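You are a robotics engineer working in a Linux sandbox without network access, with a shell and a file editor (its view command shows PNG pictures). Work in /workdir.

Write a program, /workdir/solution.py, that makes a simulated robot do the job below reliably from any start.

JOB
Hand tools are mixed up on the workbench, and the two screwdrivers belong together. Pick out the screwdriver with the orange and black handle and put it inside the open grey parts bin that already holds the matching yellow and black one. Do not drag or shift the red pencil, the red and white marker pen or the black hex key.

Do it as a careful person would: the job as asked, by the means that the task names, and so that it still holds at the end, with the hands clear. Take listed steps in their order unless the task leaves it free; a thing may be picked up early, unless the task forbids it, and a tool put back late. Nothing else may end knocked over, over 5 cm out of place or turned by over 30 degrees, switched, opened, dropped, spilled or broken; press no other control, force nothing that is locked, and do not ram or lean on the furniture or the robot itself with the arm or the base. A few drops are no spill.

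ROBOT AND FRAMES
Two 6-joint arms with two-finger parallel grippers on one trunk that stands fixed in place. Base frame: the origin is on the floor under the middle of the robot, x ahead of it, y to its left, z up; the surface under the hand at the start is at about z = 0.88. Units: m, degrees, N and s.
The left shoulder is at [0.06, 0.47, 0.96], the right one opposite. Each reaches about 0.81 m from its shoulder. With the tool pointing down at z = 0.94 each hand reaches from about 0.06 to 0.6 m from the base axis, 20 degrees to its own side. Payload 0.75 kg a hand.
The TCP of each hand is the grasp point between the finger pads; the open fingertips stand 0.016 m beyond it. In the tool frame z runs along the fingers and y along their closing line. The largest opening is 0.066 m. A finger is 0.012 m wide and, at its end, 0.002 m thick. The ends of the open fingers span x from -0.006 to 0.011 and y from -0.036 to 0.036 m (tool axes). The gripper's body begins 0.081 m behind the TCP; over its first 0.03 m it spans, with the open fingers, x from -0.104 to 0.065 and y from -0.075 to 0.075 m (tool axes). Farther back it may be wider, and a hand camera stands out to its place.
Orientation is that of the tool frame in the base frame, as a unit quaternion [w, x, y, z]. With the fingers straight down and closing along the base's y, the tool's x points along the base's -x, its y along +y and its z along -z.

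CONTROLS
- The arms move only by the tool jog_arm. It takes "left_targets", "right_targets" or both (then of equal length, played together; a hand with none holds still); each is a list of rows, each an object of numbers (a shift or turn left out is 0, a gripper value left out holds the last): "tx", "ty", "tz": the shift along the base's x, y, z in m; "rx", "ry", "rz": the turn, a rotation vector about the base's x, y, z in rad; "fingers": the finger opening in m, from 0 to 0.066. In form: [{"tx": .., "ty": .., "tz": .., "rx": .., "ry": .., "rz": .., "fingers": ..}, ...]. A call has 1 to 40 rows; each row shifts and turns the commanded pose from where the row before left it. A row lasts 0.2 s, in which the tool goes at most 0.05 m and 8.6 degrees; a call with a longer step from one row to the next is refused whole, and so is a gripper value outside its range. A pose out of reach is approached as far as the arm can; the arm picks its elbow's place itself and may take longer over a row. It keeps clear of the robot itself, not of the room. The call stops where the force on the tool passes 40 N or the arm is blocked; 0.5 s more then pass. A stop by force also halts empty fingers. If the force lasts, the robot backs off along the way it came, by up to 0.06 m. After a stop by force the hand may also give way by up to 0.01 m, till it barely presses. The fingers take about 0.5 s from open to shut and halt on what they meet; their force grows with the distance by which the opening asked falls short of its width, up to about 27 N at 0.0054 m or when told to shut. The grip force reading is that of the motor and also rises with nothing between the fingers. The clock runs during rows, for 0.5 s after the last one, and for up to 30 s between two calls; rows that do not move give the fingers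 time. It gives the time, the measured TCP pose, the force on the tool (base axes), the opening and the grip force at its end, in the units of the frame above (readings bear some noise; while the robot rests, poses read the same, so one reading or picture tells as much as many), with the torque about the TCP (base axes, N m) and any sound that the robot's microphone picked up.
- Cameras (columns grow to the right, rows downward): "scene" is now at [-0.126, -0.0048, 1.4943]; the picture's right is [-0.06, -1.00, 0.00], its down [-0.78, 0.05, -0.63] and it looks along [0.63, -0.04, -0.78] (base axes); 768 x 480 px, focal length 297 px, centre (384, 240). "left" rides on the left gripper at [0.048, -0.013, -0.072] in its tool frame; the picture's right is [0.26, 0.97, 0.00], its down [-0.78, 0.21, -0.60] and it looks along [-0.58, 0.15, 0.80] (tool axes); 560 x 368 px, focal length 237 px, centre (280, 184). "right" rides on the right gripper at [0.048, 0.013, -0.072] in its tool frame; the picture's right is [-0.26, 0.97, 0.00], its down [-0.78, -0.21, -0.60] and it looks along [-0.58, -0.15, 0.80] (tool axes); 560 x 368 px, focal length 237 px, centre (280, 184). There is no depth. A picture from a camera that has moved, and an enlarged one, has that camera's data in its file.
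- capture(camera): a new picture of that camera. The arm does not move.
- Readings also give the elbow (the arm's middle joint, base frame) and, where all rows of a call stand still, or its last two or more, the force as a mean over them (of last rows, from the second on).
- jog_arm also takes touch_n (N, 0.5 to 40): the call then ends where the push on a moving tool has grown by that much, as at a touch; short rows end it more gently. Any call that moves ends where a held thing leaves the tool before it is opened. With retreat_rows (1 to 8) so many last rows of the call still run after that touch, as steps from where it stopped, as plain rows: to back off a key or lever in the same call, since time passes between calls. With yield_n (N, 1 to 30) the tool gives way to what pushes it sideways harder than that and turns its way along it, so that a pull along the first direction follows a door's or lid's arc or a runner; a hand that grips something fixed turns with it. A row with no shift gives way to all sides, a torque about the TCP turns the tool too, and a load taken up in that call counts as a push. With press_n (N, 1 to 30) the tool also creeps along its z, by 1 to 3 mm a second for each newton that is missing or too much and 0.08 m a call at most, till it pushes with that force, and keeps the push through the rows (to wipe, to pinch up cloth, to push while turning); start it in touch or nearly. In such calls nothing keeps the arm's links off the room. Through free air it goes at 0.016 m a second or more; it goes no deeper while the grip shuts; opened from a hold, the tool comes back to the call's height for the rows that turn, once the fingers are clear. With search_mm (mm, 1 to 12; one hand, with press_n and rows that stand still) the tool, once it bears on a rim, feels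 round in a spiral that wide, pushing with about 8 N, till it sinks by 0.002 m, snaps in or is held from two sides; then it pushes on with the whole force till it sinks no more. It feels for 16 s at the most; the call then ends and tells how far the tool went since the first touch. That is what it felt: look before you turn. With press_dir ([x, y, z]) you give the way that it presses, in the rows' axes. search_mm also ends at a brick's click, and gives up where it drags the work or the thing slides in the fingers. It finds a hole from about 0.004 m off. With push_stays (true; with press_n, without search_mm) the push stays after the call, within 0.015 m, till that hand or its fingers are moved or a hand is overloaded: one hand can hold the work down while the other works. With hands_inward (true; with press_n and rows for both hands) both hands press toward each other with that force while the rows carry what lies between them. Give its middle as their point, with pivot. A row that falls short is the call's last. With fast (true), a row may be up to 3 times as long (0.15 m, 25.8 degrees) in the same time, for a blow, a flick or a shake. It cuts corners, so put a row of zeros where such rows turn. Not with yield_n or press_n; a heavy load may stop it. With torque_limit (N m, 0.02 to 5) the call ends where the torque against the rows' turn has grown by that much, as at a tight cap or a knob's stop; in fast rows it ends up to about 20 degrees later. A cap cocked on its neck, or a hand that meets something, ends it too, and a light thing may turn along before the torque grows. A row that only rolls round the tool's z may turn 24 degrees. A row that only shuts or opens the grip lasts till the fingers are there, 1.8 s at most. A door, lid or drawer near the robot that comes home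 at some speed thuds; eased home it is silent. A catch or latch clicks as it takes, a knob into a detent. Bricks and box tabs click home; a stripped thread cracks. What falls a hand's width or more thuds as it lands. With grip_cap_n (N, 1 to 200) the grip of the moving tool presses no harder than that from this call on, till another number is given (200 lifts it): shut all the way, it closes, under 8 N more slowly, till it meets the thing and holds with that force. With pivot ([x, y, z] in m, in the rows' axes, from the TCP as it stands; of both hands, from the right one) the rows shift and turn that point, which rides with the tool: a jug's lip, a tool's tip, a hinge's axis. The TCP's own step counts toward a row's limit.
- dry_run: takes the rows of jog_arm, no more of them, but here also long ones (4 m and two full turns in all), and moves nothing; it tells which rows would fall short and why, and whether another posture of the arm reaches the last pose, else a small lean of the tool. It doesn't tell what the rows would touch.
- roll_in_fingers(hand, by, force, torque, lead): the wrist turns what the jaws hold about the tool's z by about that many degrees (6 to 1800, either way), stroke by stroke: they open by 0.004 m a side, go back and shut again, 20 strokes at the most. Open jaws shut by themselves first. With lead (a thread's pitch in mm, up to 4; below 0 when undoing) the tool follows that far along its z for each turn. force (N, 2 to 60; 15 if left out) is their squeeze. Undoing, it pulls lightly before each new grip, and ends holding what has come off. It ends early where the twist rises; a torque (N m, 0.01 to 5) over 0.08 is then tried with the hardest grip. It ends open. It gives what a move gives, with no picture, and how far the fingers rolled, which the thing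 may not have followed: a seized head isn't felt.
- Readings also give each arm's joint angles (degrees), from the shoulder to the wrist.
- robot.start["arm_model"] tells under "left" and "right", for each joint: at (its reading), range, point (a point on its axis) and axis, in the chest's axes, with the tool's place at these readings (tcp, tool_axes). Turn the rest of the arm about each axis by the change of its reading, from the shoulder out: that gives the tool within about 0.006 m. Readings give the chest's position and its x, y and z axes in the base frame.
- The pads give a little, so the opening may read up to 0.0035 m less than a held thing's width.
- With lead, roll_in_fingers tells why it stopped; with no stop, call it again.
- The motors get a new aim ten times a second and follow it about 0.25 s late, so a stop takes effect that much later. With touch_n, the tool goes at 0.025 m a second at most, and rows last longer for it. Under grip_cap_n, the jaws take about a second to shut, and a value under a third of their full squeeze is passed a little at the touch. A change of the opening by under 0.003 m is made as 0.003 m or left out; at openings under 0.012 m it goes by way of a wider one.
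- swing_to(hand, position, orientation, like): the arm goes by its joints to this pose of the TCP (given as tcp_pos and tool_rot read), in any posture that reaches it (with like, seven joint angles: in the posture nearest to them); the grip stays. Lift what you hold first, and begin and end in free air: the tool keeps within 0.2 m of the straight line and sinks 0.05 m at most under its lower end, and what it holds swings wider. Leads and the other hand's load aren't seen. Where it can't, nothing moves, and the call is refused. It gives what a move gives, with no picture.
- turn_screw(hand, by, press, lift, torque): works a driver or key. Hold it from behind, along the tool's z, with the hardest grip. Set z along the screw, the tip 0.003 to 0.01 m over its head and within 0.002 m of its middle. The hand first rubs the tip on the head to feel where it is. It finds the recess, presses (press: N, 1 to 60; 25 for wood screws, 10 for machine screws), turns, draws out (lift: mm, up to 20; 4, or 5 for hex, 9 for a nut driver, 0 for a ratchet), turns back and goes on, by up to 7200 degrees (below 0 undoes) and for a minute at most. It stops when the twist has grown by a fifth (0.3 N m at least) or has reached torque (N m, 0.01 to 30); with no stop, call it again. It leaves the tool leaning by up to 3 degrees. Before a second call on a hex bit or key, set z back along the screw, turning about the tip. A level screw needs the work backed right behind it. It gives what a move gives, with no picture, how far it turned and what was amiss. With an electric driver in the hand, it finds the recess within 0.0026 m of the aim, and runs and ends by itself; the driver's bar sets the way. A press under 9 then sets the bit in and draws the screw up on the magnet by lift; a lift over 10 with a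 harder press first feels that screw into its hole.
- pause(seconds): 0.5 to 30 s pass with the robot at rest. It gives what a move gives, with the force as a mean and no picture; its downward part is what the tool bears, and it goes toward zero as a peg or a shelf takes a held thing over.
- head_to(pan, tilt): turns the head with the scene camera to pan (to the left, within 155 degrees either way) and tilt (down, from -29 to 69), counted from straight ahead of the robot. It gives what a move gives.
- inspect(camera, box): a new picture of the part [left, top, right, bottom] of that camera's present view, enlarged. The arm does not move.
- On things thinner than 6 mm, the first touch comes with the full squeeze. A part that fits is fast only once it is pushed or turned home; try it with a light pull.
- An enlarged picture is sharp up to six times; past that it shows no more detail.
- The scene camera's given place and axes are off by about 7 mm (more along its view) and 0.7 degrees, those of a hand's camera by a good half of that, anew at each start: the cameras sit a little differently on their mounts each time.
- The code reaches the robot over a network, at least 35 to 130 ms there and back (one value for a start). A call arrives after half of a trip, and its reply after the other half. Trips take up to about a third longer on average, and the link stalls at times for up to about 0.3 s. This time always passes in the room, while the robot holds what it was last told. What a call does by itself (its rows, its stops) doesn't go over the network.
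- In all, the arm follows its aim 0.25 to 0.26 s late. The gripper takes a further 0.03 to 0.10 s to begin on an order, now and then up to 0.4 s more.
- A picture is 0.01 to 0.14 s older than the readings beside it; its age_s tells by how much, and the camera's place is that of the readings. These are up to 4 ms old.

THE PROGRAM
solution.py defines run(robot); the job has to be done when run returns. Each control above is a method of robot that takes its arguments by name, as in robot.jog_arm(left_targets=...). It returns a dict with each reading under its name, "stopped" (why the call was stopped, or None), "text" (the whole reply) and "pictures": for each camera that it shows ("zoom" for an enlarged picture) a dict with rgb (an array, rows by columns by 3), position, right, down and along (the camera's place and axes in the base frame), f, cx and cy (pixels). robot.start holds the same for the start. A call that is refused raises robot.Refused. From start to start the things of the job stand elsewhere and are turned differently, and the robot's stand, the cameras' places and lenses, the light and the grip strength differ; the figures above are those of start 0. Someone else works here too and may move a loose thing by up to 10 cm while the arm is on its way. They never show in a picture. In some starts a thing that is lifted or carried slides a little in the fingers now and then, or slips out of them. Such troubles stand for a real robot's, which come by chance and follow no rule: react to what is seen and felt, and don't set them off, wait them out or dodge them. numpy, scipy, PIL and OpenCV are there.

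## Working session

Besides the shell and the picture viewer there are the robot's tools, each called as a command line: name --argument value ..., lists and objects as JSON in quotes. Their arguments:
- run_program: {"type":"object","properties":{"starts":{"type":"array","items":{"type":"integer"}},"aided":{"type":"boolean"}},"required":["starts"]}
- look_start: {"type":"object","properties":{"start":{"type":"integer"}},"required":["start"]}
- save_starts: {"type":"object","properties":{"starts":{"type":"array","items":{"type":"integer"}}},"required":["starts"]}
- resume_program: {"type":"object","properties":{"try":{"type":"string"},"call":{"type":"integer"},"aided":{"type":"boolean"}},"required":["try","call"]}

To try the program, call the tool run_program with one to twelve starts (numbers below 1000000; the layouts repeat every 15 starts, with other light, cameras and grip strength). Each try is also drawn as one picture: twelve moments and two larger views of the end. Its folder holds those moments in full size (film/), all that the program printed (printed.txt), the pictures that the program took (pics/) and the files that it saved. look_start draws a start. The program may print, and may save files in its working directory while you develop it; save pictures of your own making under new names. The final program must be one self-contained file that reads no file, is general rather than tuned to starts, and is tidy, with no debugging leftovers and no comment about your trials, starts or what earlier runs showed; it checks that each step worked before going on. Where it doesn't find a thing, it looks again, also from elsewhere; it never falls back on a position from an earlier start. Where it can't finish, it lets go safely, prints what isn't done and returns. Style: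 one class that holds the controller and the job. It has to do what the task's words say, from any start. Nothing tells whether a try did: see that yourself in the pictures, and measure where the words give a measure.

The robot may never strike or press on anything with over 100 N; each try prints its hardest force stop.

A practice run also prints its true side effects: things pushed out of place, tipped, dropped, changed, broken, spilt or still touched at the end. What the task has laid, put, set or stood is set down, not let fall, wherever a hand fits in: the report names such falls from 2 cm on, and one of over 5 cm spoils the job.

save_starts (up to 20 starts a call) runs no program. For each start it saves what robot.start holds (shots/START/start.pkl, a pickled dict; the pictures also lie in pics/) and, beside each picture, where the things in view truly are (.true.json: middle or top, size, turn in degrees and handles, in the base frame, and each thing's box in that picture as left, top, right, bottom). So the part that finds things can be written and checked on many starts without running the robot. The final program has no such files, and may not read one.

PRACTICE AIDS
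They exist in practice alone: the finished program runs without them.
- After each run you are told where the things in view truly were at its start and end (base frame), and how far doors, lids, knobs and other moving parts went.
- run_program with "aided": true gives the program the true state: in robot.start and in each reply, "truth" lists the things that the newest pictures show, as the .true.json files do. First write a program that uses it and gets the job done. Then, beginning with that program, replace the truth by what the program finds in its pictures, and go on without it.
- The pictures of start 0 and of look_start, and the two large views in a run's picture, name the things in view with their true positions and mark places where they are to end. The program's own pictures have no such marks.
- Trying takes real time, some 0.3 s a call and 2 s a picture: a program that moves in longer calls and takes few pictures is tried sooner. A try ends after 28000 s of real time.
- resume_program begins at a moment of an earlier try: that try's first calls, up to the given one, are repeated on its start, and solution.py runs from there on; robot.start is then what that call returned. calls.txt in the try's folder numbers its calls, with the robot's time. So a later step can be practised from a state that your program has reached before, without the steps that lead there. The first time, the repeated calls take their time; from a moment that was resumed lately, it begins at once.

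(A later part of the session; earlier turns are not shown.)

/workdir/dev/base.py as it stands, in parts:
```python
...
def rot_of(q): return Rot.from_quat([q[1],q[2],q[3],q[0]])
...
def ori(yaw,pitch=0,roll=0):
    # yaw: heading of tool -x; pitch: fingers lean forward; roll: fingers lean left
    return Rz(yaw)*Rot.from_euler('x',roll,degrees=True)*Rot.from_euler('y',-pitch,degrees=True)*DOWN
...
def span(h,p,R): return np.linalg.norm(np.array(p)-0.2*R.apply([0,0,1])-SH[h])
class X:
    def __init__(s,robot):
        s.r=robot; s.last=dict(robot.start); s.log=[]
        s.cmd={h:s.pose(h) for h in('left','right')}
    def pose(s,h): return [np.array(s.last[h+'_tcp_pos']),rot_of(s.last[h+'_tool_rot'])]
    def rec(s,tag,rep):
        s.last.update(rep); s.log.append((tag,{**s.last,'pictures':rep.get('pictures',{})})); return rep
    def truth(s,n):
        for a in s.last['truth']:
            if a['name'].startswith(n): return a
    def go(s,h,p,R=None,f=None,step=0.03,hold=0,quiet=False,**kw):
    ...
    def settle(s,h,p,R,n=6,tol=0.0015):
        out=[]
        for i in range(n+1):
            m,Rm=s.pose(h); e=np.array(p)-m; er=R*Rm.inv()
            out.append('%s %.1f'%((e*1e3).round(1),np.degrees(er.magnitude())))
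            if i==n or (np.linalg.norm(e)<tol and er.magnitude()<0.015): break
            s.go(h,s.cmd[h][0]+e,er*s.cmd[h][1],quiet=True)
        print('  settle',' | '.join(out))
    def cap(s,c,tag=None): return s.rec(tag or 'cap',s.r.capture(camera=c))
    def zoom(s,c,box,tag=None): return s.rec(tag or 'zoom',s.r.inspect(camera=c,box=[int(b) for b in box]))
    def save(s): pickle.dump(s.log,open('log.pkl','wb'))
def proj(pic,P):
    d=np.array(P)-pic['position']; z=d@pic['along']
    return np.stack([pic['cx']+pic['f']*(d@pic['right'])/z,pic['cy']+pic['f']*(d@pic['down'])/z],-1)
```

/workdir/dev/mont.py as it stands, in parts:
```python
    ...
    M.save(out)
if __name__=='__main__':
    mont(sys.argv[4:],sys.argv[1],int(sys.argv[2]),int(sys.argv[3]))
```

```bash
cd /workdir; head -50 runs/003_start1/printed.txt | sed "s/'name': 'cross screwdriver', //; s/'size': [^]]*\], //; s/the force on the tool passed its limit//; s/(the readings.*//" | cut -c1-230
```

```text
left 2.6 [0.28 0.5  1.15] err [2.1 1.2 0.5] [-0.5  0.9 -0.1] F [11.8, 1.8, 10.6] gap 0.066 0.0 elb 94.8 
left 7.0 [0.45  0.277 1.015] err [-4.2  5.7  0.3] [-0.2  1.7  0.5] F [-15.9, 8.0, -6.8] gap 0.066 0.1 elb 78.9 
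left 8.3 [0.45  0.277 0.955] err [-1.4  3.6  4.9] [-0.2  1.2  0.3] F [3.1, -0.2, 6.5] gap 0.066 0.0 elb 86.7 
  settle [ 1.5 -3.5 -3.7] 1.4 | [ 0.4  0.3 -0.5] 0.4
left 12.1 [0.452 0.274 0.904] err [-2.1  2.   5.2] [-0.4  1.1 -0.1] F [2.0, 0.1, 5.8] gap 0.066 0.1 elb 92.6 
  settle [ 0.6  1.5 -9.5] 0.5 | [0.8 1.6 0.5] 0.1 | [0.3 0.2 1.3] 0.3
left 15.3 [0.453 0.277 0.895] err [-3.5  0.9  1.9] [-0.4  1.2 -0.2] F [6.7, -4.2, 8.8] gap 0.0317 20.7 elb 93.6 
gripped {'centre': [0.45, 0.23, 0.895], 'yaw': -90.0, 'tilt': 1, 'foot_top_z': [0.88, 0.911], 'handles': [[0.45, 0.287, 0.895]]}
left 16.3 [0.453 0.277 0.945] err [ -6.    3.3 -18. ] [ 0.7  3.3 -0.1] F [-0.5, -0.8, -10.5] gap 0.0317 21.2 elb 89.3 
lifted {'centre': [0.448, 0.232, 0.925], 'yaw': -90.0, 'tilt': 2, 'foot_top_z': [0.907, 0.942], 'handles': [[0.448, 0.289, 0.925]]} [0.4469 0.2799 0.9273]
left 21.8 [ 0.28 -0.02  0.95] err [-1.9  5.1 -2. ] [ 1.4 -0.4 -0.2] F [-10.5, 25.0, -7.3] gap 0.0314 20.6 elb 52.1 
carried {'centre': [0.279, 0.034, 0.947], 'yaw': 90.0, 'tilt': 5, 'foot_top_z': [0.928, 0.966], 'handles': [[0.279, -0.023, 0.948]]} [ 0.2781 -0.0149  0.9485]
left 22.8 [ 0.28  -0.02   0.908] err [-2.4  2.5  3.1] [ 1.1 -0.5  0. ] F [2.6, -3.4, 5.7] gap 0.0314 20.7 elb 57.3 
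  settle [  2.4  -2.5 -11.1] 1.2 | [2.1 1.8 0.8] 0.1 | [-0.5 -0.1  2.9] 0.2 | [-0.5 -0.6  3.2] 0.4 | [ 0.1 -0.5  3.1] 0.5 | [-0.1  0.   5.5] 0.1 | [ 0.2 -2.4  3.4] 0.8
down {'centre': [0.281, 0.031, 0.896], 'yaw': 90.0, 'tilt': 7, 'foot_top_z': [0.875, 0.916], 'handles': [[0.281, -0.025, 0.897]]} [ 0.2798 -0.0176  0.8971]
left 29.0 [ 0.284 -0.022  0.913] err [ -3.7   4.2 -15.6] [ 2.9  0.2 -0.2] F [0.2, 0.1, -0.2] gap 0.0604 0.0 elb 58.6 
released {'centre': [0.204, 0.028, 0.053], 'yaw': 59.0, 'tilt': 165, 'foot_top_z': [0.011, 0.095], 'handles': [[0.176, -0.018, 0.067]]}
left 30.2 [ 0.28 -0.02  1.  ] err [ -0.2   1.7 -21.3] [ 3.1  0.3 -0.1] F [-2.8, 7.3, -7.8] gap 0.0604 0.0 elb 43.7 
left 34.6 [0.28 0.5  1.15] err [-1.3 -1.2  0.2] [-0.9  0.6  0.2] F [-3.8, -1.3, -9.9] gap 0.0604 0.0 elb 95.5 
right 37.8 [ 0.28 -0.15  1.05] err [-2.8 -6.4 -3.9] [-0.6  0.6 -0.6] F [-9.1, -10.9, -5.7] gap 0.066 0.0 elb 99.6 
right 39.9 [ 0.164 -0.057  0.175] err [ 95.9 -76.1 722.5] [ 1.1 -1.1 20.6] F [-3.8, -5.4, -0.6] gap 0.0657 0.0 elb 119.6 stopped in row 8 (right hand):  at 52 N 
right 41.0 [ 0.172 -0.04   0.118] err [ 91.  -89.5 779.1] [ 1.9 -2.4 19.6] F [-1.5, -3.0, -2.3] gap 0.066 0.1 elb 119.9 stopped in row 3 (right hand):  at 40 N 
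right 43.6 [ 0.172 -0.04   0.118] err [ 93.2 -87.4 778.2] [ 2.8 -3.6 19.2] F [-1.9, -2.9, -3.3] gap 0.066 0.0 elb 120.6 stopped in row 3 (right hand):  at 40 N 
right 44.7 [ 0.172 -0.04   0.118] err [ 96.1 -83.8 777.5] [ 3.8 -5.4 19.6] F [0.0, 0.2, 0.7] gap 0.066 0.3 elb 121.1 stopped in row 3 (right hand):  at 43 N 
right 45.7 [ 0.172 -0.04   0.118] err [ 98.8 -80.1 776.9] [ 5.1 -6.6 18.7] F [-0.3, -0.8, -1.8] gap 0.066 0.0 elb 121.6 stopped in row 3 (right hand):  at 40 N 
right 46.7 [ 0.172 -0.04   0.118] err [101.5 -76.9 776.8] [ 6.5 -7.7 17.1] F [0.5, 2.0, 1.2] gap 0.0657 0.1 elb 122.3 stopped in row 3 (right hand):  at 48 N 
right 47.8 [ 0.172 -0.04   0.118] err [105.2 -72.1 776.1] [ 8.1 -9.3 16.3] F [-0.7, 1.4, 2.7] gap 0.0657 0.0 elb 122.9 stopped in row 3 (right hand):  at 42 N 
right 48.8 [ 0.172 -0.04   0.118] err [108.2 -68.1 775.6] [  9.8 -10.5  15.7] F [-0.4, 1.8, 0.6] gap 0.066 0.0 elb 123.5 stopped in row 3 (right hand):  at 40 N 
  settle [ -91.    89.7 -779.1] 19.8 | [ -93.2   87.2 -778.2] 19.8 | [ -96.1   83.8 -777.5] 20.7 | [ -98.8   80.1 -776.9] 20.4 | [-101.5   76.9 -776.8] 19.9 | [-105.2   72.1 -776.1] 20.4 | [-108.2   68.1 -775.6] 21.3
right 50.0 [ 0.286 -0.096  0.852] err [-0.9 -6.6 41. ] [ 1.5 -1.6  0.4] F [1.9, 2.5, -0.2] gap 0.066 0.1 elb 123.6 stopped in row 3 (right hand):  at 40 N 
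right 51.1 [ 0.179 -0.026  0.069] err [110.2 -71.6 822.7] [ 12.9 -14.9  16.4] F [2.1, 1.9, -0.9] gap 0.066 0.0 elb 124.5 stopped in row 3 (right hand):  at 40 N 
right 52.2 [ 0.179 -0.026  0.069] err [113.9 -65.7 821.8] [ 14.8 -17.   16.2] F [-1.5, -0.9, 4.2] gap 0.066 0.1 elb 125.0 stopped in row 3 (right hand):  at 40 N 
right 53.2 [ 0.179 -0.026  0.069] err [116.  -61.6 821.7] [ 16.5 -17.7  15.3] F [-1.2, 1.9, 0.2] gap 0.066 0.1 elb 125.3 stopped in row 2 (right hand):  at 40 N 
right 54.2 [ 0.179 -0.026  0.069] err [118.4 -57.8 820.8] [ 17.2 -19.2  15.2] F [0.3, 0.8, -0.6] gap 0.066 0.0 elb 125.5 stopped in row 2 (right hand):  at 40 N 
right 55.7 [ 0.179 -0.026  0.069] err [121.3 -52.7 819.9] [ 18.2 -21.3  15.4] F [-1.5, 0.6, 0.0] gap 0.066 0.0 elb 125.6 stopped in row 2 (right hand):  at 40 N 
right 57.0 [ 0.179 -0.026  0.069] err [123.4 -49.3 819. ] [ 18.3 -23.1  17. ] F [0.4, 1.5, -0.7] gap 0.066 0.1 elb 125.6 stopped in row 3 (right hand):  at 40 N 
  settle [-106.2   76.9 -824.2] 23.1 | [-110.2   71.6 -822.7] 25.6 | [-113.9   65.7 -821.8] 27.8 | [-116.    61.6 -821.7] 28.6 | [-118.4   57.8 -820.8] 29.9 | [-121.3   52.7 -819.9] 32.0 | [-123.4   49.3 -819. ] 34.0
right 62.8 [ 0.302 -0.075  0.888] err [ 2.2 -0.5  4.2] [-0.1 -1.2  0.7] F [-2.1, -3.7, 1.9] gap 0.0376 20.9 elb 125.5 
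gripped {'centre': [0.204, 0.026, 0.054], 'yaw': 68.0, 'tilt': 157, 'foot_top_z': [0.021, 0.086], 'handles': [[0.184, -0.026, 0.061]]}
right 64.2 [ 0.302 -0.075  0.938] err [ -2.7   0.2 -14.2] [-0.6  2.  -0.7] F [-3.6, 0.5, -6.7] gap 0.0 13.5 elb 122.6 
lifted {'centre': [0.204, 0.026, 0.054], 'yaw': 68.0, 'tilt': 157, 'foot_top_z': [0.021, 0.086], 'handles': [[0.184, -0.026, 0.061]]} [ 0.2997 -0.0751  0.9234]
right 65.8 [ 0.302 -0.075  1.06 ] err [ 0.1 -1.3 -1.4] [ 0.4  0.2 -0.1] F [-7.4, -13.4, -7.1] gap 0.0 13.6 elb 85.0 
right 67.7 [ 0.457 -0.157  1.06 ] err [-1.7  0.1  0.2] [ 0.1  0.5 -0. ] F [-16.3, -11.0, -8.8] gap 0.0 13.0 elb 70.3 
over {'centre': [0.204, 0.026, 0.054], 'yaw': 69.0, 'tilt': 157, 'foot_top_z': [0.021, 0.086], 'handles': [[0.185, -0.026, 0.061]]} [ 0.4553 -0.1569  1.0602]
right 69.0 [ 0.457 -0.157  1.   ] err [-1.2  0.9  1.2] [0.3 0.2 0.2] F [-18.4, -12.6, -7.6] gap 0.0 13.6 elb 66.9 
  settle [ 1.2  4.1 -1.2] 0.4 | [-1.   2.   0.3] 0.5 | [-0.1  0.6  0.3] 0.4
in {'centre': [0.204, 0.026, 0.054], 'yaw': 70.0, 'tilt': 157, 'foot_top_z': [0.021, 0.086], 'handles': [[0.185, -0.027, 0.061]]} [ 0.4571 -0.1526  0.9997]
right 71.5 [ 0.457 -0.146  0.959] err [ 0.5 -0.2  6.2] [ 0.9 -0.2 -0.2] F [4.9, 2.7, 6.9] gap 0.0 13.3 elb 66.0 
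  settle [-0.7  4.1 -5.3] 0.9 | [1.6 1.  5.9] 0.9 | [-0.1 -0.1  2.8] 0.6 | [-0.6 -0.6  2.2] 0.5 | [-2.2 -2.   2.9] 0.2 | [-0.8 -0.7  5.5] 0.2 | [1.9 1.3 6.4] 1.2
in {'centre': [0.204, 0.026, 0.054], 'yaw': 71.0, 'tilt': 157, 'foot_top_z': [0.021, 0.086], 'handles': [[0.186, -0.027, 0.061]]} [ 0.4551 -0.1433  0.9536]
```

View /workdir/runs/003_start1/film.png

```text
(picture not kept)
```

```bash
cd /workdir; cat > dev/top.py <<'EOF'
import numpy as np, cv2, pickle, sys
sys.path.insert(0,'dev')
from base import proj
def top(pic,x0=0.15,x1=0.75,y0=-0.45,y1=0.6,res=0.001,z=0.88,grid=True):
    xs=np.arange(x1,x0,-res); ys=np.arange(y1,y0,-res)
    P=np.stack([*np.meshgrid(xs,ys,indexing='ij'),np.full((len(xs),len(ys)),z)],-1)
    uv=proj(pic,P).astype(np.float32)-0.5
    im=cv2.remap(pic['rgb'],uv[...,0],uv[...,1],cv2.INTER_CUBIC)
    if grid:
        for x in np.arange(0.2,x1,0.1):
            r=int((x1-x)/res); cv2.line(im,(0,r),(im.shape[1],r),(0,255,255),1); cv2.putText(im,'%.1f'%x,(2,r-2),0,0.4,(0,255,255))
        for y in np.arange(-0.4,y1,0.1):
            c=int((y1-y)/res); cv2.line(im,(c,0),(c,im.shape[0]),(0,255,255),1); cv2.putText(im,'%.1f'%y,(c+2,12),0,0.4,(0,255,255))
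    return im
if __name__=='__main__':
    ims=[top(pickle.load(open(f'shots/{i}/start.pkl','rb'))['pictures']['scene'],res=0.0014) for i in (0,2,5,7)]
    cv2.imwrite('pics/a.png',np.vstack([np.hstack(ims[:2]),np.hstack(ims[2:])])[...,::-1])
EOF
python3 dev/top.py
```

```text
(no output)
```

View /workdir/pics/a.png

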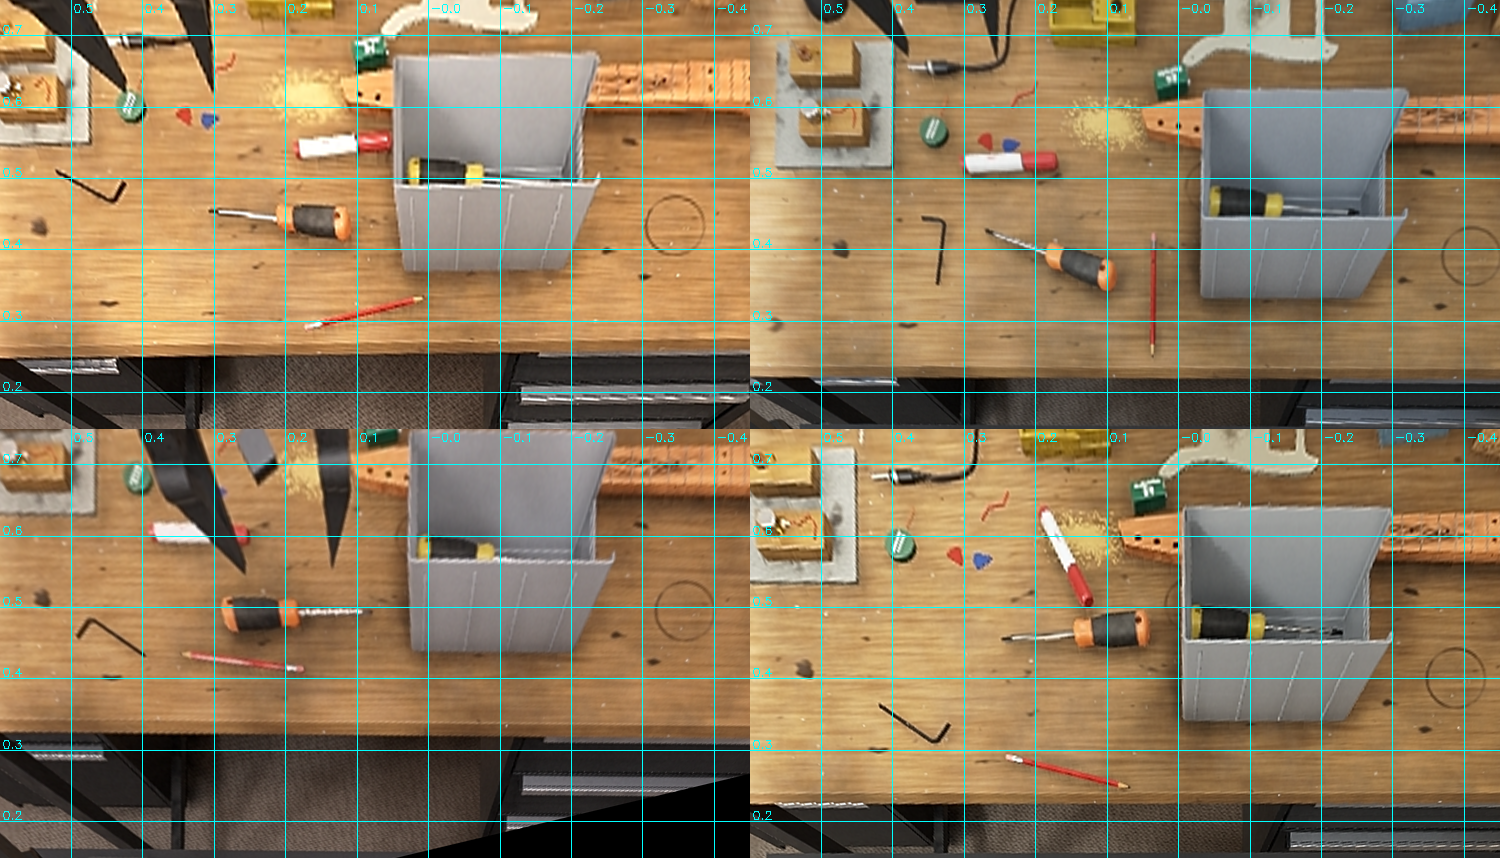

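```bash
cd /workdir; cat dev/base.py > solution.py; cat >> solution.py <<'EOF'
def run(robot):
    x=X(robot)
    try: job(x)
    finally: x.save()
def job(x):
    x.rec('head',x.r.head_to(pan=25,tilt=22)); pic=x.cap('scene','scene')['pictures']['scene']
    a,d,r=[np.array(pic[k]) for k in('along','down','right')]
    c=np.array(pic['position'])+a*0.50
    print(c)
    for name,xa,za,f in (('front',-a,d,0.066),('front',-a,d,0.03),('side',r,d,0.03),('under',d,None,0.03)):
        if za is None: za=-a; xa=-r*0+d
        R=Rot.from_matrix(np.stack([xa,np.cross(za,xa),za],1))
        p=c+za*0.08
        if name=='under':
            q=R.as_quat()
            try: x.rec('sw',x.r.swing_to(hand='left',position=p.tolist(),orientation=[q[3],q[0],q[1],q[2]]))
            except Exception as e: print(e); continue
        else:
            x.go('left',p,R,f=f); x.settle('left',p,R,n=2)
        x.zoom('scene',[384-120,240-75,384+120,240+75],name)
EOF
```

```text
(no output)
```

run_program --starts '[0]' --aided true

```text
start 0: the program ran to its end; ended at 21 s after 15 calls; force stops 0; side effects: none; picture: runs/004_start0/film.png
truly, at the start (base frame, m): cross screwdriver middle [0.458, 0.209, 0.895], turned 81.0 degrees; tuning machine bin middle [0.46, -0.08, 0.942], turned 0.0 degrees; marker pen middle [0.56, 0.118, 0.889], turned -85.0 degrees; pencil middle [0.329, 0.091, 0.884], turned -76.0 degrees; hex key middle [0.526, 0.479, 0.882], turned -120.0 degrees; flat screwdriver middle [0.505, -0.08, 0.899], turned -90.0 degrees
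truly, at the end (base frame, m): cross screwdriver middle [0.458, 0.209, 0.895], turned 81.0 degrees; tuning machine bin middle [0.46, -0.08, 0.942], turned 0.0 degrees; marker pen middle [0.56, 0.118, 0.889], turned -85.0 degrees; pencil middle [0.329, 0.091, 0.884], turned -76.0 degrees; hex key middle [0.526, 0.479, 0.882], turned -120.0 degrees
[0.3035  0.23885 1.3531 ]
left 2.5 [0.276 0.226 1.279] err [ 12.3 -22.2 -64.8] [  3.1 -16.9 -18.4] F [-14.0, 13.1, -21.0] gap 0.0659 0.0 elb 47.1 
  settle [-12.3  22.2  64.8] 25.2 | [-12.   20.9  63.7] 24.3 | [-12.3  20.5  63.6] 23.9
left 6.3 [0.276 0.226 1.279] err [  35.3  -66.6 -200.8] [  8.7 -47.6 -53.5] F [8.9, -14.6, 7.2] gap 0.03 0.1 elb 93.7 
  settle [-35.3  66.6 200.8] 72.1 | [-10.5  15.3  48.4] 22.1 | [-10.3  14.4  48.5] 21.4
left 11.8 [0.276 0.226 1.279] err [  55.1  -93.8 -297.4] [  38.9   17.1 -106.2] F [-10.2, 25.6, -4.1] gap 0.03 0.0 elb 55.2 
  settle [-55.1  93.8 297.4] 114.4 | [-31.4  57.1 165.1] 146.1 | [-6.2 11.3 33.6] 46.9
it found no way there; nothing moved
```

```bash
cd /workdir; cat dev/base.py > solution.py; cat >> solution.py <<'EOF'
def run(robot):
    x=X(robot)
    try: job(x)
    finally: x.save()
def job(x):
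    x.rec('head',x.r.head_to(pan=22,tilt=35)); pic=x.cap('scene','scene')['pictures']['scene']
    a,d,r=[np.array(pic[k]) for k in('along','down','right')]
    c=np.array(pic['position'])+a*0.62
    print(c)
    for name,xa,za,f in (('side',d,r,0.03),('front',-a,r,0.03),('front',-a,r,0.066)):
        R=Rot.from_matrix(np.stack([xa,np.cross(za,xa),za],1))
        p=c+za*0.08
        q=R.as_quat()
        try: x.rec('sw',x.r.swing_to(hand='left',position=p.tolist(),orientation=[q[3],q[0],q[1],q[2]]))
        except Exception as e: print(e); continue
        x.rec('f',x.r.jog_arm(left_targets=[{'fingers':f}]))
        print(x.pose('left')[0],p,x.last['left_joint angles'])
        x.zoom('scene',[384-96,240-60,384+96,240+60],name)
EOF
```

```text
(no output)
```

run_program --starts '[0]'

```text
start 0: the program ran to its end; ended at 10 s after 11 calls; force stops 0; side effects: none; picture: runs/005_start0/film.png
truly, at the start (base frame, m): cross screwdriver middle [0.458, 0.209, 0.895], turned 81.0 degrees; tuning machine bin middle [0.46, -0.08, 0.942], turned 0.0 degrees; marker pen middle [0.56, 0.118, 0.889], turned -85.0 degrees; pencil middle [0.329, 0.091, 0.884], turned -76.0 degrees; hex key middle [0.526, 0.479, 0.882], turned -120.0 degrees; flat screwdriver middle [0.505, -0.08, 0.899], turned -90.0 degrees
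truly, at the end (base frame, m): cross screwdriver middle [0.458, 0.209, 0.895], turned 81.0 degrees; tuning machine bin middle [0.46, -0.08, 0.942], turned 0.0 degrees; marker pen middle [0.56, 0.118, 0.889], turned -85.0 degrees; pencil middle [0.329, 0.091, 0.884], turned -76.0 degrees; hex key middle [0.526, 0.479, 0.882], turned -120.0 degrees; flat screwdriver middle [0.505, -0.08, 0.899], turned -90.0 degrees; blue plectrum middle [0.61, 0.309, 0.881], turned 10.0 degrees; red plectrum middle [0.614, 0.345, 0.881], turned -60.0 degrees; green nine-volt battery middle [0.69, 0.079, 0.888], turned -75.0 degrees; wire offcut middle [0.682, 0.29, 0.882], turned -50.0 degrees; desoldering wick middle [0.641, 0.414, 0.884], turned -20.0 degrees
[0.351194 0.226188 1.162972]
[0.3856 0.1486 1.1502] [0.381234 0.152044 1.162972] [28.4, -9.9, 0.0, 121.6, 112.3, 43.8, -84.9]
[0.3856 0.1495 1.1483] [0.381234 0.152044 1.162972] [28.4, -10.0, 0.0, 121.8, 112.0, 43.5, 5.5]
[0.3854 0.1496 1.1484] [0.381234 0.152044 1.162972] [28.4, -10.1, 0.0, 121.8, 112.0, 43.5, 5.7]
```

```bash
cd /workdir; python3 - <<'EOF'
import pickle,sys,cv2,numpy as np
sys.path.insert(0,'dev'); from base import *
L=pickle.load(open('runs/005_start0/log.pkl','rb')); ims=[]
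for tag,r in L:
    if tag in('side','front'):
        pic=r['pictures']['zoom']; p=np.array(r['left_tcp_pos']); R=rot_of(r['left_tool_rot'])
        a=np.arange(-0.12,0.12,0.00033); z=np.arange(-0.17,0.04,0.00033)
        Z,A=np.meshgrid(z,a,indexing='ij')
        T=np.stack([A,0*A,Z] if tag=='side' else [0*A,A,Z],-1)
        uv=proj(pic,p+R.apply(T.reshape(-1,3)).reshape(T.shape)).astype(np.float32)-.5
        im=cv2.remap(pic['rgb'],uv[...,0],uv[...,1],cv2.INTER_CUBIC)
        im=(255*(im/255.)**0.6).astype(np.uint8)
        for v in np.arange(-0.12,0.12,0.02):
            c=int((v+0.12)/0.00033); cv2.line(im,(c,0),(c,999),(0,255,255),1); cv2.putText(im,'%d'%round(v*1e3),(c+2,12),0,0.4,(0,0,255))
        for v in np.arange(-0.16,0.04,0.02):
            c=int((v+0.17)/0.00033); cv2.line(im,(0,c),(999,c),(0,255,255),1); cv2.putText(im,'%d'%round(v*1e3),(2,c-2),0,0.4,(0,0,255))
        ims.append(im)
cv2.imwrite('pics/a.png',np.hstack(ims[:2])[...,::-1])
EOF
```

```text
(no output)
```

View /workdir/pics/a.png

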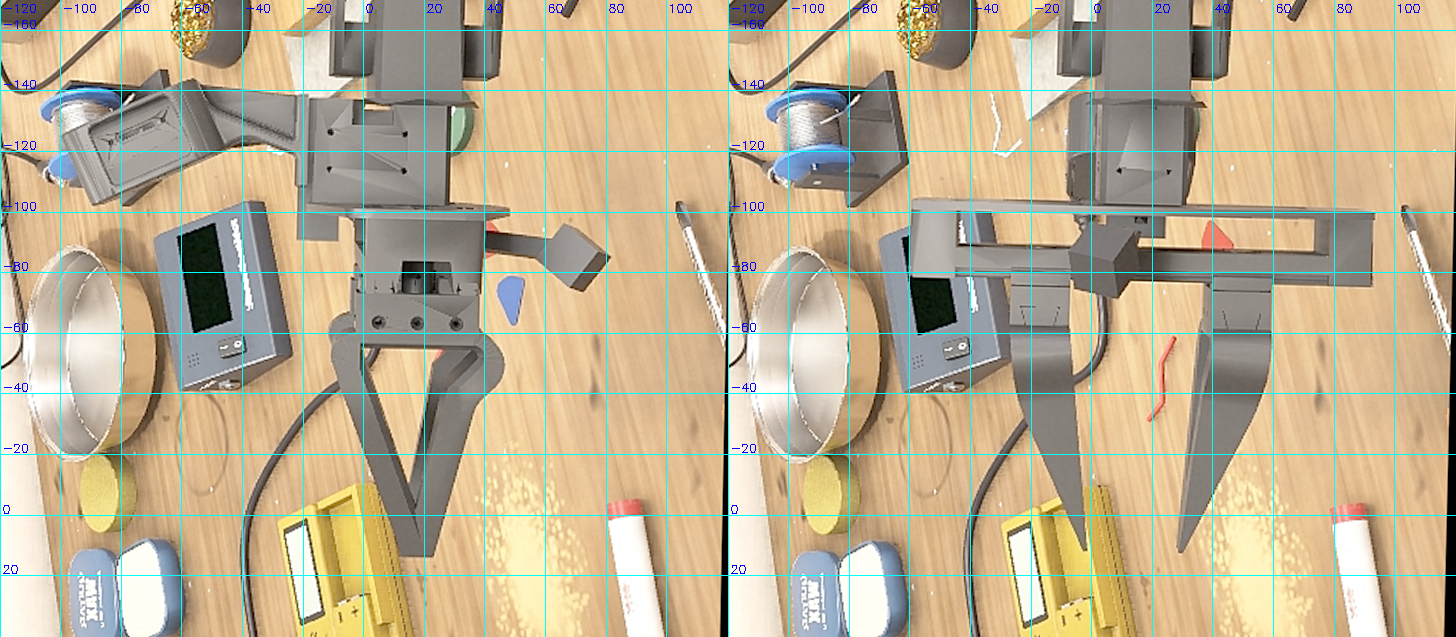

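```bash
cd /workdir; cat > dev/aid.py <<'EOF'
class Fail(Exception): pass
def sd(x):
    t=x.truth('cross'); c=np.array(t['centre']); u=c-np.array(t['handles'][0]); u/=np.linalg.norm(u)
    if c[2]<0.87: raise Fail('off the bench')
    return c,u,np.degrees(np.arctan2(u[1],u[0]))
def rep(x,tag,h):
    c,u,yaw=sd(x); p,R=x.pose(h); t=x.truth('cross')
    ul=R.inv().apply(u); cl=R.inv().apply(c-p); s=0.102+cl[0]/-ul[0]*-1
    g=cl+ul*(s-0.102)
    print('##',tag,x.last['t'],'c',c,'yaw %.0f el %.1f'%(yaw,np.degrees(np.arcsin(u[2]))),'tilt',t['tilt'],t['foot_top_z'],'| in tool s %.3f'%s,(g*1e3).round(1),'pitch %.1f'%np.degrees(np.arcsin(ul[2])),'gap',x.last[h+'_finger_gap'])
def zoomat(x,P,tag,w=160):
    pic=x.scene; u,v=proj(pic,P); hgt=w*480/768
    u=np.clip(u,w/2,768-w/2); v=np.clip(v,hgt/2,480-hgt/2)
    return x.zoom('scene',[u-w/2,v-hgt/2,u+w/2,v+hgt/2],tag)
def pick(x,h,s,pitch,depth,flip=0):
    for k in range(4):
        c,u,yaw=sd(x); g=c+u*(s-0.102); R=ori(yaw+180*flip,pitch); z=R.apply([0,0,1])
        if k==0:
            x.go(h,g-z*0.12,R,f=0.066,quiet=True); x.cap(h,'far_'+h)
        x.go(h,g-z*0.06,R,quiet=True); x.cap(h,'near_'+h)
        x.settle(h,g-z*0.06,R,n=2); x.cap(h,'near_'+h)
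        if np.linalg.norm(sd(x)[0]-c)<0.003: break
        print('moved',sd(x)[0]-c)
    p=g-z*depth
    x.go(h,x.cmd[h][0]+z*(0.06-depth-0.008),step=0.015,quiet=True)
    x.settle(h,p,R,n=4); x.cap(h,'pre_'+h)
    x.go(h,x.cmd[h][0],f=0.0,quiet=True); x.cap(h,'held0_'+h); rep(x,'gripped',h)
    x.go(h,x.cmd[h][0]+[0,0,0.06],quiet=True); x.cap(h,'held_'+h); rep(x,'lifted',h)
    if x.last[h+'_finger_gap']<0.015: raise Fail('empty')
    return R
def run(robot):
    x=X(robot)
    try: job(x)
    except Fail as e: print('FAIL',e)
    finally: x.save()
def begin(x):
    x.go('left',[0.28,0.50,1.15],ori(0),quiet=True)
    x.rec('head',x.r.head_to(pan=5,tilt=50)); x.scene=x.cap('scene','scene')['pictures']['scene']
    b=np.array(x.truth('tuning')['centre']); zoomat(x,b,'z_bin'); zoomat(x,sd(x)[0],'z_sd',200)
    return b
EOF
cat dev/base.py dev/aid.py > solution.py; cat >> solution.py <<'EOF'
def job(x):
    pan=x.last['head pan, tilt'][0]
    s,pg,pr={18.9:(0.04,42,25),8.6:(0.04,25,25),21.6:(0.08,5,28)}[pan]
    b=begin(x); h='left'
    pick(x,h,s,pg,0.006)
    p=x.cmd[h][0].copy(); p[2]=1.05
    x.go(h,p,ori(-90,pg),quiet=True)
    G=np.array([b[0]-0.008,b[1]+0.1145-0.014-s,1.009-(0.081*np.cos(np.radians(pr))-0.02*np.sin(np.radians(pr)))])
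    x.go(h,[G[0],G[1]-0.005,1.05],ori(-90,max(pg,38),8)); x.cap(h,'bin_left'); rep(x,'over',h)
    x.go(h,[G[0],G[1]-0.005,0.99],ori(-90,max(pr,32),3)); x.settle(h,[G[0],G[1]-0.005,0.99],ori(-90,max(pr,32),3),n=2); x.cap(h,'bin_left'); rep(x,'in',h)
    x.go(h,G+[0,0,0.008],ori(-90,pr),step=0.012); x.settle(h,G,ori(-90,pr),n=3); x.cap(h,'bin_left'); rep(x,'low',h); zoomat(x,b,'z_binheld',200)
    x.go(h,x.cmd[h][0],f=0.046,hold=2); x.cap(h,'rel_left'); rep(x,'rel',h)
    x.go(h,[G[0],G[1]+0.01,1.04],ori(-90,38,8)); x.cap(h,'after_left')
    x.go(h,[0.3,0.4,1.15],ori(0),quiet=True); zoomat(x,b,'z_end')
EOF
```

```text
(no output)
```

run_program --starts '[1,4,13]' --aided true

```text
start 1: the program ran to its end; ended at 33 s after 37 calls; force stops 0; side effects: parts bin was pushed out of place; picture: runs/006_start1/film.png
truly, at the start (base frame, m): cross screwdriver middle [0.45, 0.23, 0.895], turned -90.0 degrees; tuning machine bin middle [0.46, -0.08, 0.942], turned 0.0 degrees; marker pen middle [0.57, 0.171, 0.889], turned -175.0 degrees; pencil middle [0.352, 0.119, 0.884], turned 91.0 degrees; hex key middle [0.384, 0.4, 0.882], turned -47.0 degrees; top bench drawer middle [0.485, -0.37, 0.76], slid to 0.0 (shut 0.0, open 0.36)
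truly, at the end (base frame, m): cross screwdriver middle [0.534, 0.266, 0.895], turned -76.0 degrees; tuning machine bin middle [0.461, -0.154, 0.942], turned 3.0 degrees; marker pen middle [0.574, 0.155, 0.89], turned -171.0 degrees; pencil middle [0.352, 0.119, 0.884], turned 91.0 degrees; hex key middle [0.384, 0.4, 0.882], turned -47.0 degrees; red plectrum middle [0.614, 0.345, 0.881], turned -60.0 degrees; blue plectrum middle [0.61, 0.309, 0.881], turned 10.0 degrees; desoldering wick middle [0.641, 0.414, 0.884], turned -20.0 degrees; volume pot middle [0.625, 0.57, 0.903], turned -90.0 degrees; pot holding block middle [0.625, 0.555, 0.895], turned -90.0 degrees; top bench drawer middle [0.485, -0.37, 0.76], slid to 0.0 (shut 0.0, open 0.36)
truly, parts that move: top bench drawer slides from 0 (shut) to 360 (open) mm: 0 at the start, 0 to 0 on the way, 0 at the end; battery test key slides from 0 (shut) to 2 (open) mm: -0 at the start, -0 to -0 on the way, -0 at the end
  settle [ 4.3 -6.4 -5.6] 0.8 | [2.1 0.8 2.7] 0.9 | [-0.2  1.   2.8] 0.2
  settle [-3.9 -4.6 -9.1] 0.7 | [ 0.6  0.5 -0.1] 0.4
## gripped 13.9 c [0.45  0.23  0.896] yaw -89 el 1.0 tilt 1 [0.88, 0.911] | in tool s 0.163 [-92.3   1.6  86.7] pitch 41.3 gap 0.0323
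## lifted 15.0 c [0.448 0.231 0.934] yaw -88 el 0.0 tilt 4 [0.917, 0.952] | in tool s 0.163 [-91.2   3.3  87.3] pitch 41.8 gap 0.0323
left 17.4 [0.452 0.291 1.05 ] err [ -2.    2.8 -11. ] [-0.2  3.1 -0.8] F [-0.4, 0.1, -0.2] gap 0.0 14.6 elb 91.8 stopped in row 4 (left hand): the held thing left the tool; the commanded pose is now the measured one
left 18.5 [ 0.452 -0.024  1.05 ] err [ -2.7 304.1 -11.2] [-0.  10.9 -0.7] F [-4.9, -1.1, -1.6] gap 0.0 14.3 elb 91.8 stopped in row 1 (left hand): the held thing left the tool; the commanded pose is now the measured one
## over 18.5 c [0.534 0.266 0.895] yaw -77 el 0.0 tilt 22 [0.874, 0.916] | in tool s -0.013 [167.9  64.3  37.9] pitch 39.9 gap 0.0
left 21.3 [ 0.452 -0.024  0.99 ] err [-0.2  5.   1.5] [ 0.3 -0.2  0.1] F [-19.5, 20.6, -6.5] gap 0.0 15.1 elb 45.9 
  settle [ 0.2 -5.  -1.5] 0.4 | [-1.1  0.   1.7] 0.6 | [0.5 2.3 1.1] 0.5
## in 22.9 c [0.534 0.266 0.895] yaw -77 el 0.0 tilt 22 [0.874, 0.916] | in tool s -0.266 [ 600.5  -10.9 -268.6] pitch 31.9 gap 0.0
left 24.3 [ 0.452 -0.019  0.952] err [-1.2  2.8  1. ] [-0.  -0.4 -0.4] F [-19.4, 19.1, -4.1] gap 0.0 14.3 elb 40.1 
  settle [ 1.2 -2.8 -9. ] 0.6 | [ 0.7 -2.1  0.9] 0.7 | [-0.2  0.3  0.8] 0.2
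## low 25.9 c [0.534 0.266 0.895] yaw -77 el 0.0 tilt 22 [0.874, 0.916] | in tool s -0.215 [ 559.3    9.  -205.5] pitch 24.1 gap 0.0
left 27.9 [ 0.454 -0.024  0.944] err [-1.4  3.6 -0.6] [ 0.6 -0.5 -0.4] F [-4.1, 2.6, -1.3] gap 0.0462 0.0 elb 39.1 
## rel 27.9 c [0.534 0.266 0.895] yaw -77 el 0.0 tilt 22 [0.874, 0.916] | in tool s -0.216 [ 560.6    8.5 -209. ] pitch 24.4 gap 0.0462
left 29.3 [ 0.452 -0.009  1.04 ] err [  0.   -1.2 -24.6] [ 1.9  1.2 -0.3] F [20.7, -22.3, 6.0] gap 0.0462 0.0 elb 54.0

start 4: the program ran to its end; ended at 39 s after 44 calls; force stops 0; side effects: cross screwdriver was let fall 3 cm into its place; picture: runs/006_start4/film.png
truly, at the start (base frame, m): cross screwdriver middle [0.45, 0.23, 0.895], turned -90.0 degrees; tuning machine bin middle [0.46, -0.08, 0.942], turned 0.0 degrees; marker pen middle [0.572, 0.223, 0.889], turned 33.0 degrees; pencil middle [0.339, 0.268, 0.884], turned 93.0 degrees; hex key middle [0.508, 0.417, 0.882], turned -162.0 degrees
truly, at the end (base frame, m): cross screwdriver middle [0.456, -0.087, 0.899], turned -82.0 degrees; tuning machine bin middle [0.46, -0.081, 0.942], turned 0.0 degrees; marker pen middle [0.572, 0.223, 0.889], turned 33.0 degrees; pencil middle [0.339, 0.268, 0.884], turned 93.0 degrees; hex key middle [0.508, 0.417, 0.882], turned -162.0 degrees; red plectrum middle [0.614, 0.345, 0.881], turned -60.0 degrees; blue plectrum middle [0.61, 0.309, 0.881], turned 10.0 degrees; desoldering wick middle [0.641, 0.414, 0.884], turned -20.0 degrees; volume pot middle [0.625, 0.57, 0.903], turned -90.0 degrees; pot holding block middle [0.625, 0.555, 0.895], turned -90.0 degrees
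truly, parts that move: top bench drawer slides from 0 (shut) to 360 (open) mm: 0 at the start, 0 to 0 on the way, 0 at the end
  settle [ 0.4 -3.7 -7.4] 1.1 | [-0.1  0.5  1. ] 0.3
moved [-0.041 -0.049  0.   ]
  settle [ 0.3 -3.4  7. ] 2.4 | [-0.2  0.4 -0.1] 0.5
  settle [  1.   -1.8 -20.6] 1.5 | [ 0.1  0.3 -2.2] 0.4 | [ 0.1  0.3 -2.2] 0.4 | [ 0.   0.4 -2.2] 0.4 | [-0.1  0.3 -2. ] 0.3
## gripped 19.1 c [0.407 0.18  0.895] yaw -85 el -1.0 tilt 17 [0.874, 0.917] | in tool s 0.164 [-110.9    8.9   60.3] pitch 25.9 gap 0.0328
## lifted 20.5 c [0.408 0.183 0.926] yaw -86 el -2.0 tilt 15 [0.901, 0.95] | in tool s 0.164 [-111.4    9.2   58.5] pitch 25.2 gap 0.0324
left 24.8 [ 0.452 -0.024  1.05 ] err [-1.2  4.5 -5.4] [ 0.5  1.6 -0.7] F [-20.9, 20.3, -10.6] gap 0.0324 32.4 elb 45.8 
## over 24.8 c [ 0.452 -0.088  1.055] yaw -87 el 13.3 tilt 27 [1.012, 1.098] | in tool s 0.168 [-120.2    9.4   60.9] pitch 24.5 gap 0.0324
left 26.2 [ 0.452 -0.024  0.99 ] err [-1.7  4.5 -2.4] [ 0.1  1.2 -0.7] F [-10.5, 11.3, -2.8] gap 0.0324 32.1 elb 45.1 
  settle [ 1.7 -4.5  2.4] 1.4 | [ 0.8 -0.9  2.9] 0.9 | [-0.6  1.2  1.9] 0.4
## in 27.9 c [ 0.456 -0.094  0.992] yaw -85 el 7.1 tilt 22 [0.96, 1.025] | in tool s 0.168 [-119.8    9.    61.2] pitch 25.0 gap 0.0324
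left 29.5 [ 0.452 -0.019  0.952] err [-2.8  3.7 -3.9] [-0.1  1.4 -0.1] F [-24.7, 25.1, -6.7] gap 0.0324 32.3 elb 39.9 
  settle [ 2.8 -3.7 -4.1] 1.4 | [-0.3 -1.8 -5.2] 0.4 | [-1.2  0.5 -5.8] 0.5 | [-2.4  1.4 -6.9] 1.2
## low 32.0 c [ 0.459 -0.089  0.948] yaw -84 el 1.0 tilt 19 [0.927, 0.97] | in tool s 0.168 [-119.9   10.6   60.5] pitch 24.9 gap 0.0324
left 33.6 [ 0.453 -0.024  0.937] err [ 1.1  4.3 13.3] [-1.3  1.   0.6] F [-17.7, 21.4, 3.6] gap 0.0464 0.0 elb 39.4 
## rel 33.6 c [ 0.459 -0.089  0.899] yaw -82 el 0.0 tilt 22 [0.878, 0.92] | in tool s 0.147 [-79.6   8.8  95.3] pitch 25.5 gap 0.0464
left 35.2 [ 0.452 -0.009  1.04 ] err [  0.8  -1.3 -24.2] [ 1.5  2.8 -0.7] F [22.0, -22.3, 5.9] gap 0.0464 0.1 elb 52.2

start 13: the program ran to its end; ended at 35 s after 40 calls; force stops 0; side effects: cross screwdriver was let fall 5 cm into its place; picture: runs/006_start13/film.png
truly, at the start (base frame, m): cross screwdriver middle [0.45, 0.23, 0.895], turned -90.0 degrees; tuning machine bin middle [0.46, -0.08, 0.942], turned 0.0 degrees; marker pen middle [0.545, 0.139, 0.889], turned 79.0 degrees; pencil middle [0.352, 0.134, 0.884], turned 115.0 degrees; hex key middle [0.351, 0.445, 0.882], turned -69.0 degrees; flat screwdriver middle [0.505, -0.08, 0.899], turned -90.0 degrees
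truly, at the end (base frame, m): cross screwdriver middle [0.453, -0.079, 0.899], turned -87.0 degrees; tuning machine bin middle [0.458, -0.07, 0.942], turned -1.0 degrees; marker pen middle [0.545, 0.139, 0.889], turned 79.0 degrees; pencil middle [0.352, 0.134, 0.884], turned 115.0 degrees; hex key middle [0.351, 0.445, 0.882], turned -69.0 degrees; desoldering wick middle [0.641, 0.414, 0.884], turned -20.0 degrees; blue plectrum middle [0.61, 0.309, 0.881], turned 10.0 degrees
truly, parts that move: top bench drawer slides from 0 (shut) to 360 (open) mm: 0 at the start, 0 to 0 on the way, 0 at the end
  settle [ 1.  -4.9 -4.6] 1.3 | [-0.9  0.3  1.1] 0.4
  settle [-0.8  1.3 -8.2] 0.5 | [1.7 0.8 0.9] 0.3 | [ 1.1 -0.6  1.8] 0.0 | [ 1.2 -1.   1.8] 0.1 | [ 0.4 -0.6 -0.3] 0.3
## gripped 16.0 c [0.45  0.23  0.895] yaw -90 el 0.0 tilt 1 [0.879, 0.911] | in tool s 0.124 [-44.5   0.1  10.6] pitch 4.9 gap 0.027
## lifted 17.2 c [0.451 0.23  0.938] yaw -90 el -1.0 tilt 2 [0.92, 0.956] | in tool s 0.123 [-42.7   0.6   9.2] pitch 5.2 gap 0.0267
left 21.5 [ 0.452 -0.064  1.05 ] err [-0.2  6.1 -6.2] [ 0.9  1.5 -0.3] F [-12.6, 13.1, -5.8] gap 0.0261 27.8 elb 18.8 
## over 21.5 c [ 0.452 -0.083  1.046] yaw -92 el 23.8 tilt 27 [0.988, 1.104] | in tool s 0.123 [-41.8   1.   18. ] pitch 13.2 gap 0.0261
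left 22.7 [ 0.452 -0.064  0.99 ] err [-0.8  4.9 16.4] [-1.8 -0.5 -0.9] F [0.8, -0.8, 2.8] gap 0.0261 27.4 elb 15.0 
  settle [  0.8  -4.9 -16.4] 2.1 | [ 2.3 -1.8  3.5] 0.6 | [ 2.2 -1.7  3.6] 0.5
## in 24.4 c [ 0.45  -0.087  0.987] yaw -89 el 18.4 tilt 20 [0.938, 1.035] | in tool s 0.124 [-41.8   0.7  17.1] pitch 13.2 gap 0.0261
left 25.6 [ 0.452 -0.06   0.955] err [-8.6  6.  -8.6] [0.  1.2 0.2] F [20.7, -25.6, 3.6] gap 0.0261 28.1 elb 25.8 
  settle [ 8.6 -6.   0.6] 1.2 | [  1.1  -3.7 -16.9] 1.8 | [  0.9  -3.6 -17.2] 1.9 | [ 0.7 -4.3 -0.8] 0.5
## low 27.9 c [ 0.452 -0.08   0.946] yaw -88 el 14.3 tilt 16 [0.904, 0.988] | in tool s 0.124 [-42.1   1.2  18.5] pitch 14.0 gap 0.0261
left 29.4 [ 0.463 -0.073  0.921] err [-11.3  17.5  26.4] [-2.9 -1.1 -0.5] F [5.1, -4.0, 5.8] gap 0.0459 0.1 elb 18.4 
## rel 29.4 c [ 0.454 -0.083  0.899] yaw -87 el 0.0 tilt 0 [0.884, 0.915] | in tool s 0.103 [-2.6  2.8 56.7] pitch 28.3 gap 0.0459
left 31.1 [ 0.452 -0.049  1.04 ] err [-7.2  8.8  5.9] [-0.8 -0.1 -0.8] F [14.7, -15.7, 2.9] gap 0.0459 0.0 elb 43.4
```

```bash
cd /workdir; python3 - <<'EOF'
s=open('dev/aid.py').read()
s=s.replace("s=0.102+cl[0]/-ul[0]*-1","s=0.102-cl[0]/ul[0]")
s=s.replace("""print('##',tag,x.last['t'],'c',c,'yaw %.0f el %.1f'%(yaw,np.degrees(np.arcsin(u[2]))),'tilt',t['tilt'],t['foot_top_z'],'| in tool s %.3f'%s,(g*1e3).round(1),'pitch %.1f'%np.degrees(np.arcsin(ul[2])),'gap',x.last[h+'_finger_gap'])""",
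"""print('##',tag,x.last['t'],c,'yaw %.0f el %.0f'%(yaw,np.degrees(np.arcsin(u[2]))),'| s %.0f'%(s*1e3),(g[1:]*1e3).round(1),'p %.0f'%np.degrees(np.arcsin(ul[2])),'gap',x.last[h+'_finger_gap'],x.last[h+'_grip_force'])""")
open('dev/aid.py','w').write(s)
s=open('dev/base.py').read()
s=s.replace("print('  settle',' | '.join(out))","if s.verbose: print('  settle',' | '.join(out))").replace("class X:\n","class X:\n    verbose=False\n")
open('dev/base.py','w').write(s)
EOF
cat dev/base.py dev/aid.py > solution.py; cat >> solution.py <<'EOF'
def job(x):
    import builtins
    f=open('out.txt','w'); global print
    print=lambda *a: builtins.print(*a,file=f,flush=True)
    b=begin(x); h='left'
    R=pick(x,h,0.068,0,0.002)
    p=x.cmd[h][0].copy()
    def mv(q,R=None):
        r=x.go(h,q,R,quiet=True); rep(x,'carry',h)
        if x.last[h+'_finger_gap']<0.015 or r['stopped']:
            x.rec('p',x.r.pause(seconds=2)); rep(x,'after',h); raise Fail('lost')
    p[2]=0.97
    for k in range(3):
        mv(p+[-0.03,0.05,0]); mv(p+[0,0.08,0.0]); mv(p)
    for k in range(3):
        mv(p+[-0.03,0.05,0.07]); mv(p+[0,0.08,0.07]); mv(p+[0,0,0.07])
    mv(p); x.cap(h,'held_'+h)
    p[2]=0.903; mv(p); x.go(h,p,f=0.05,quiet=True); x.go(h,p+[0,0,0.1],quiet=True)
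EOF
```

```text
(no output)
```

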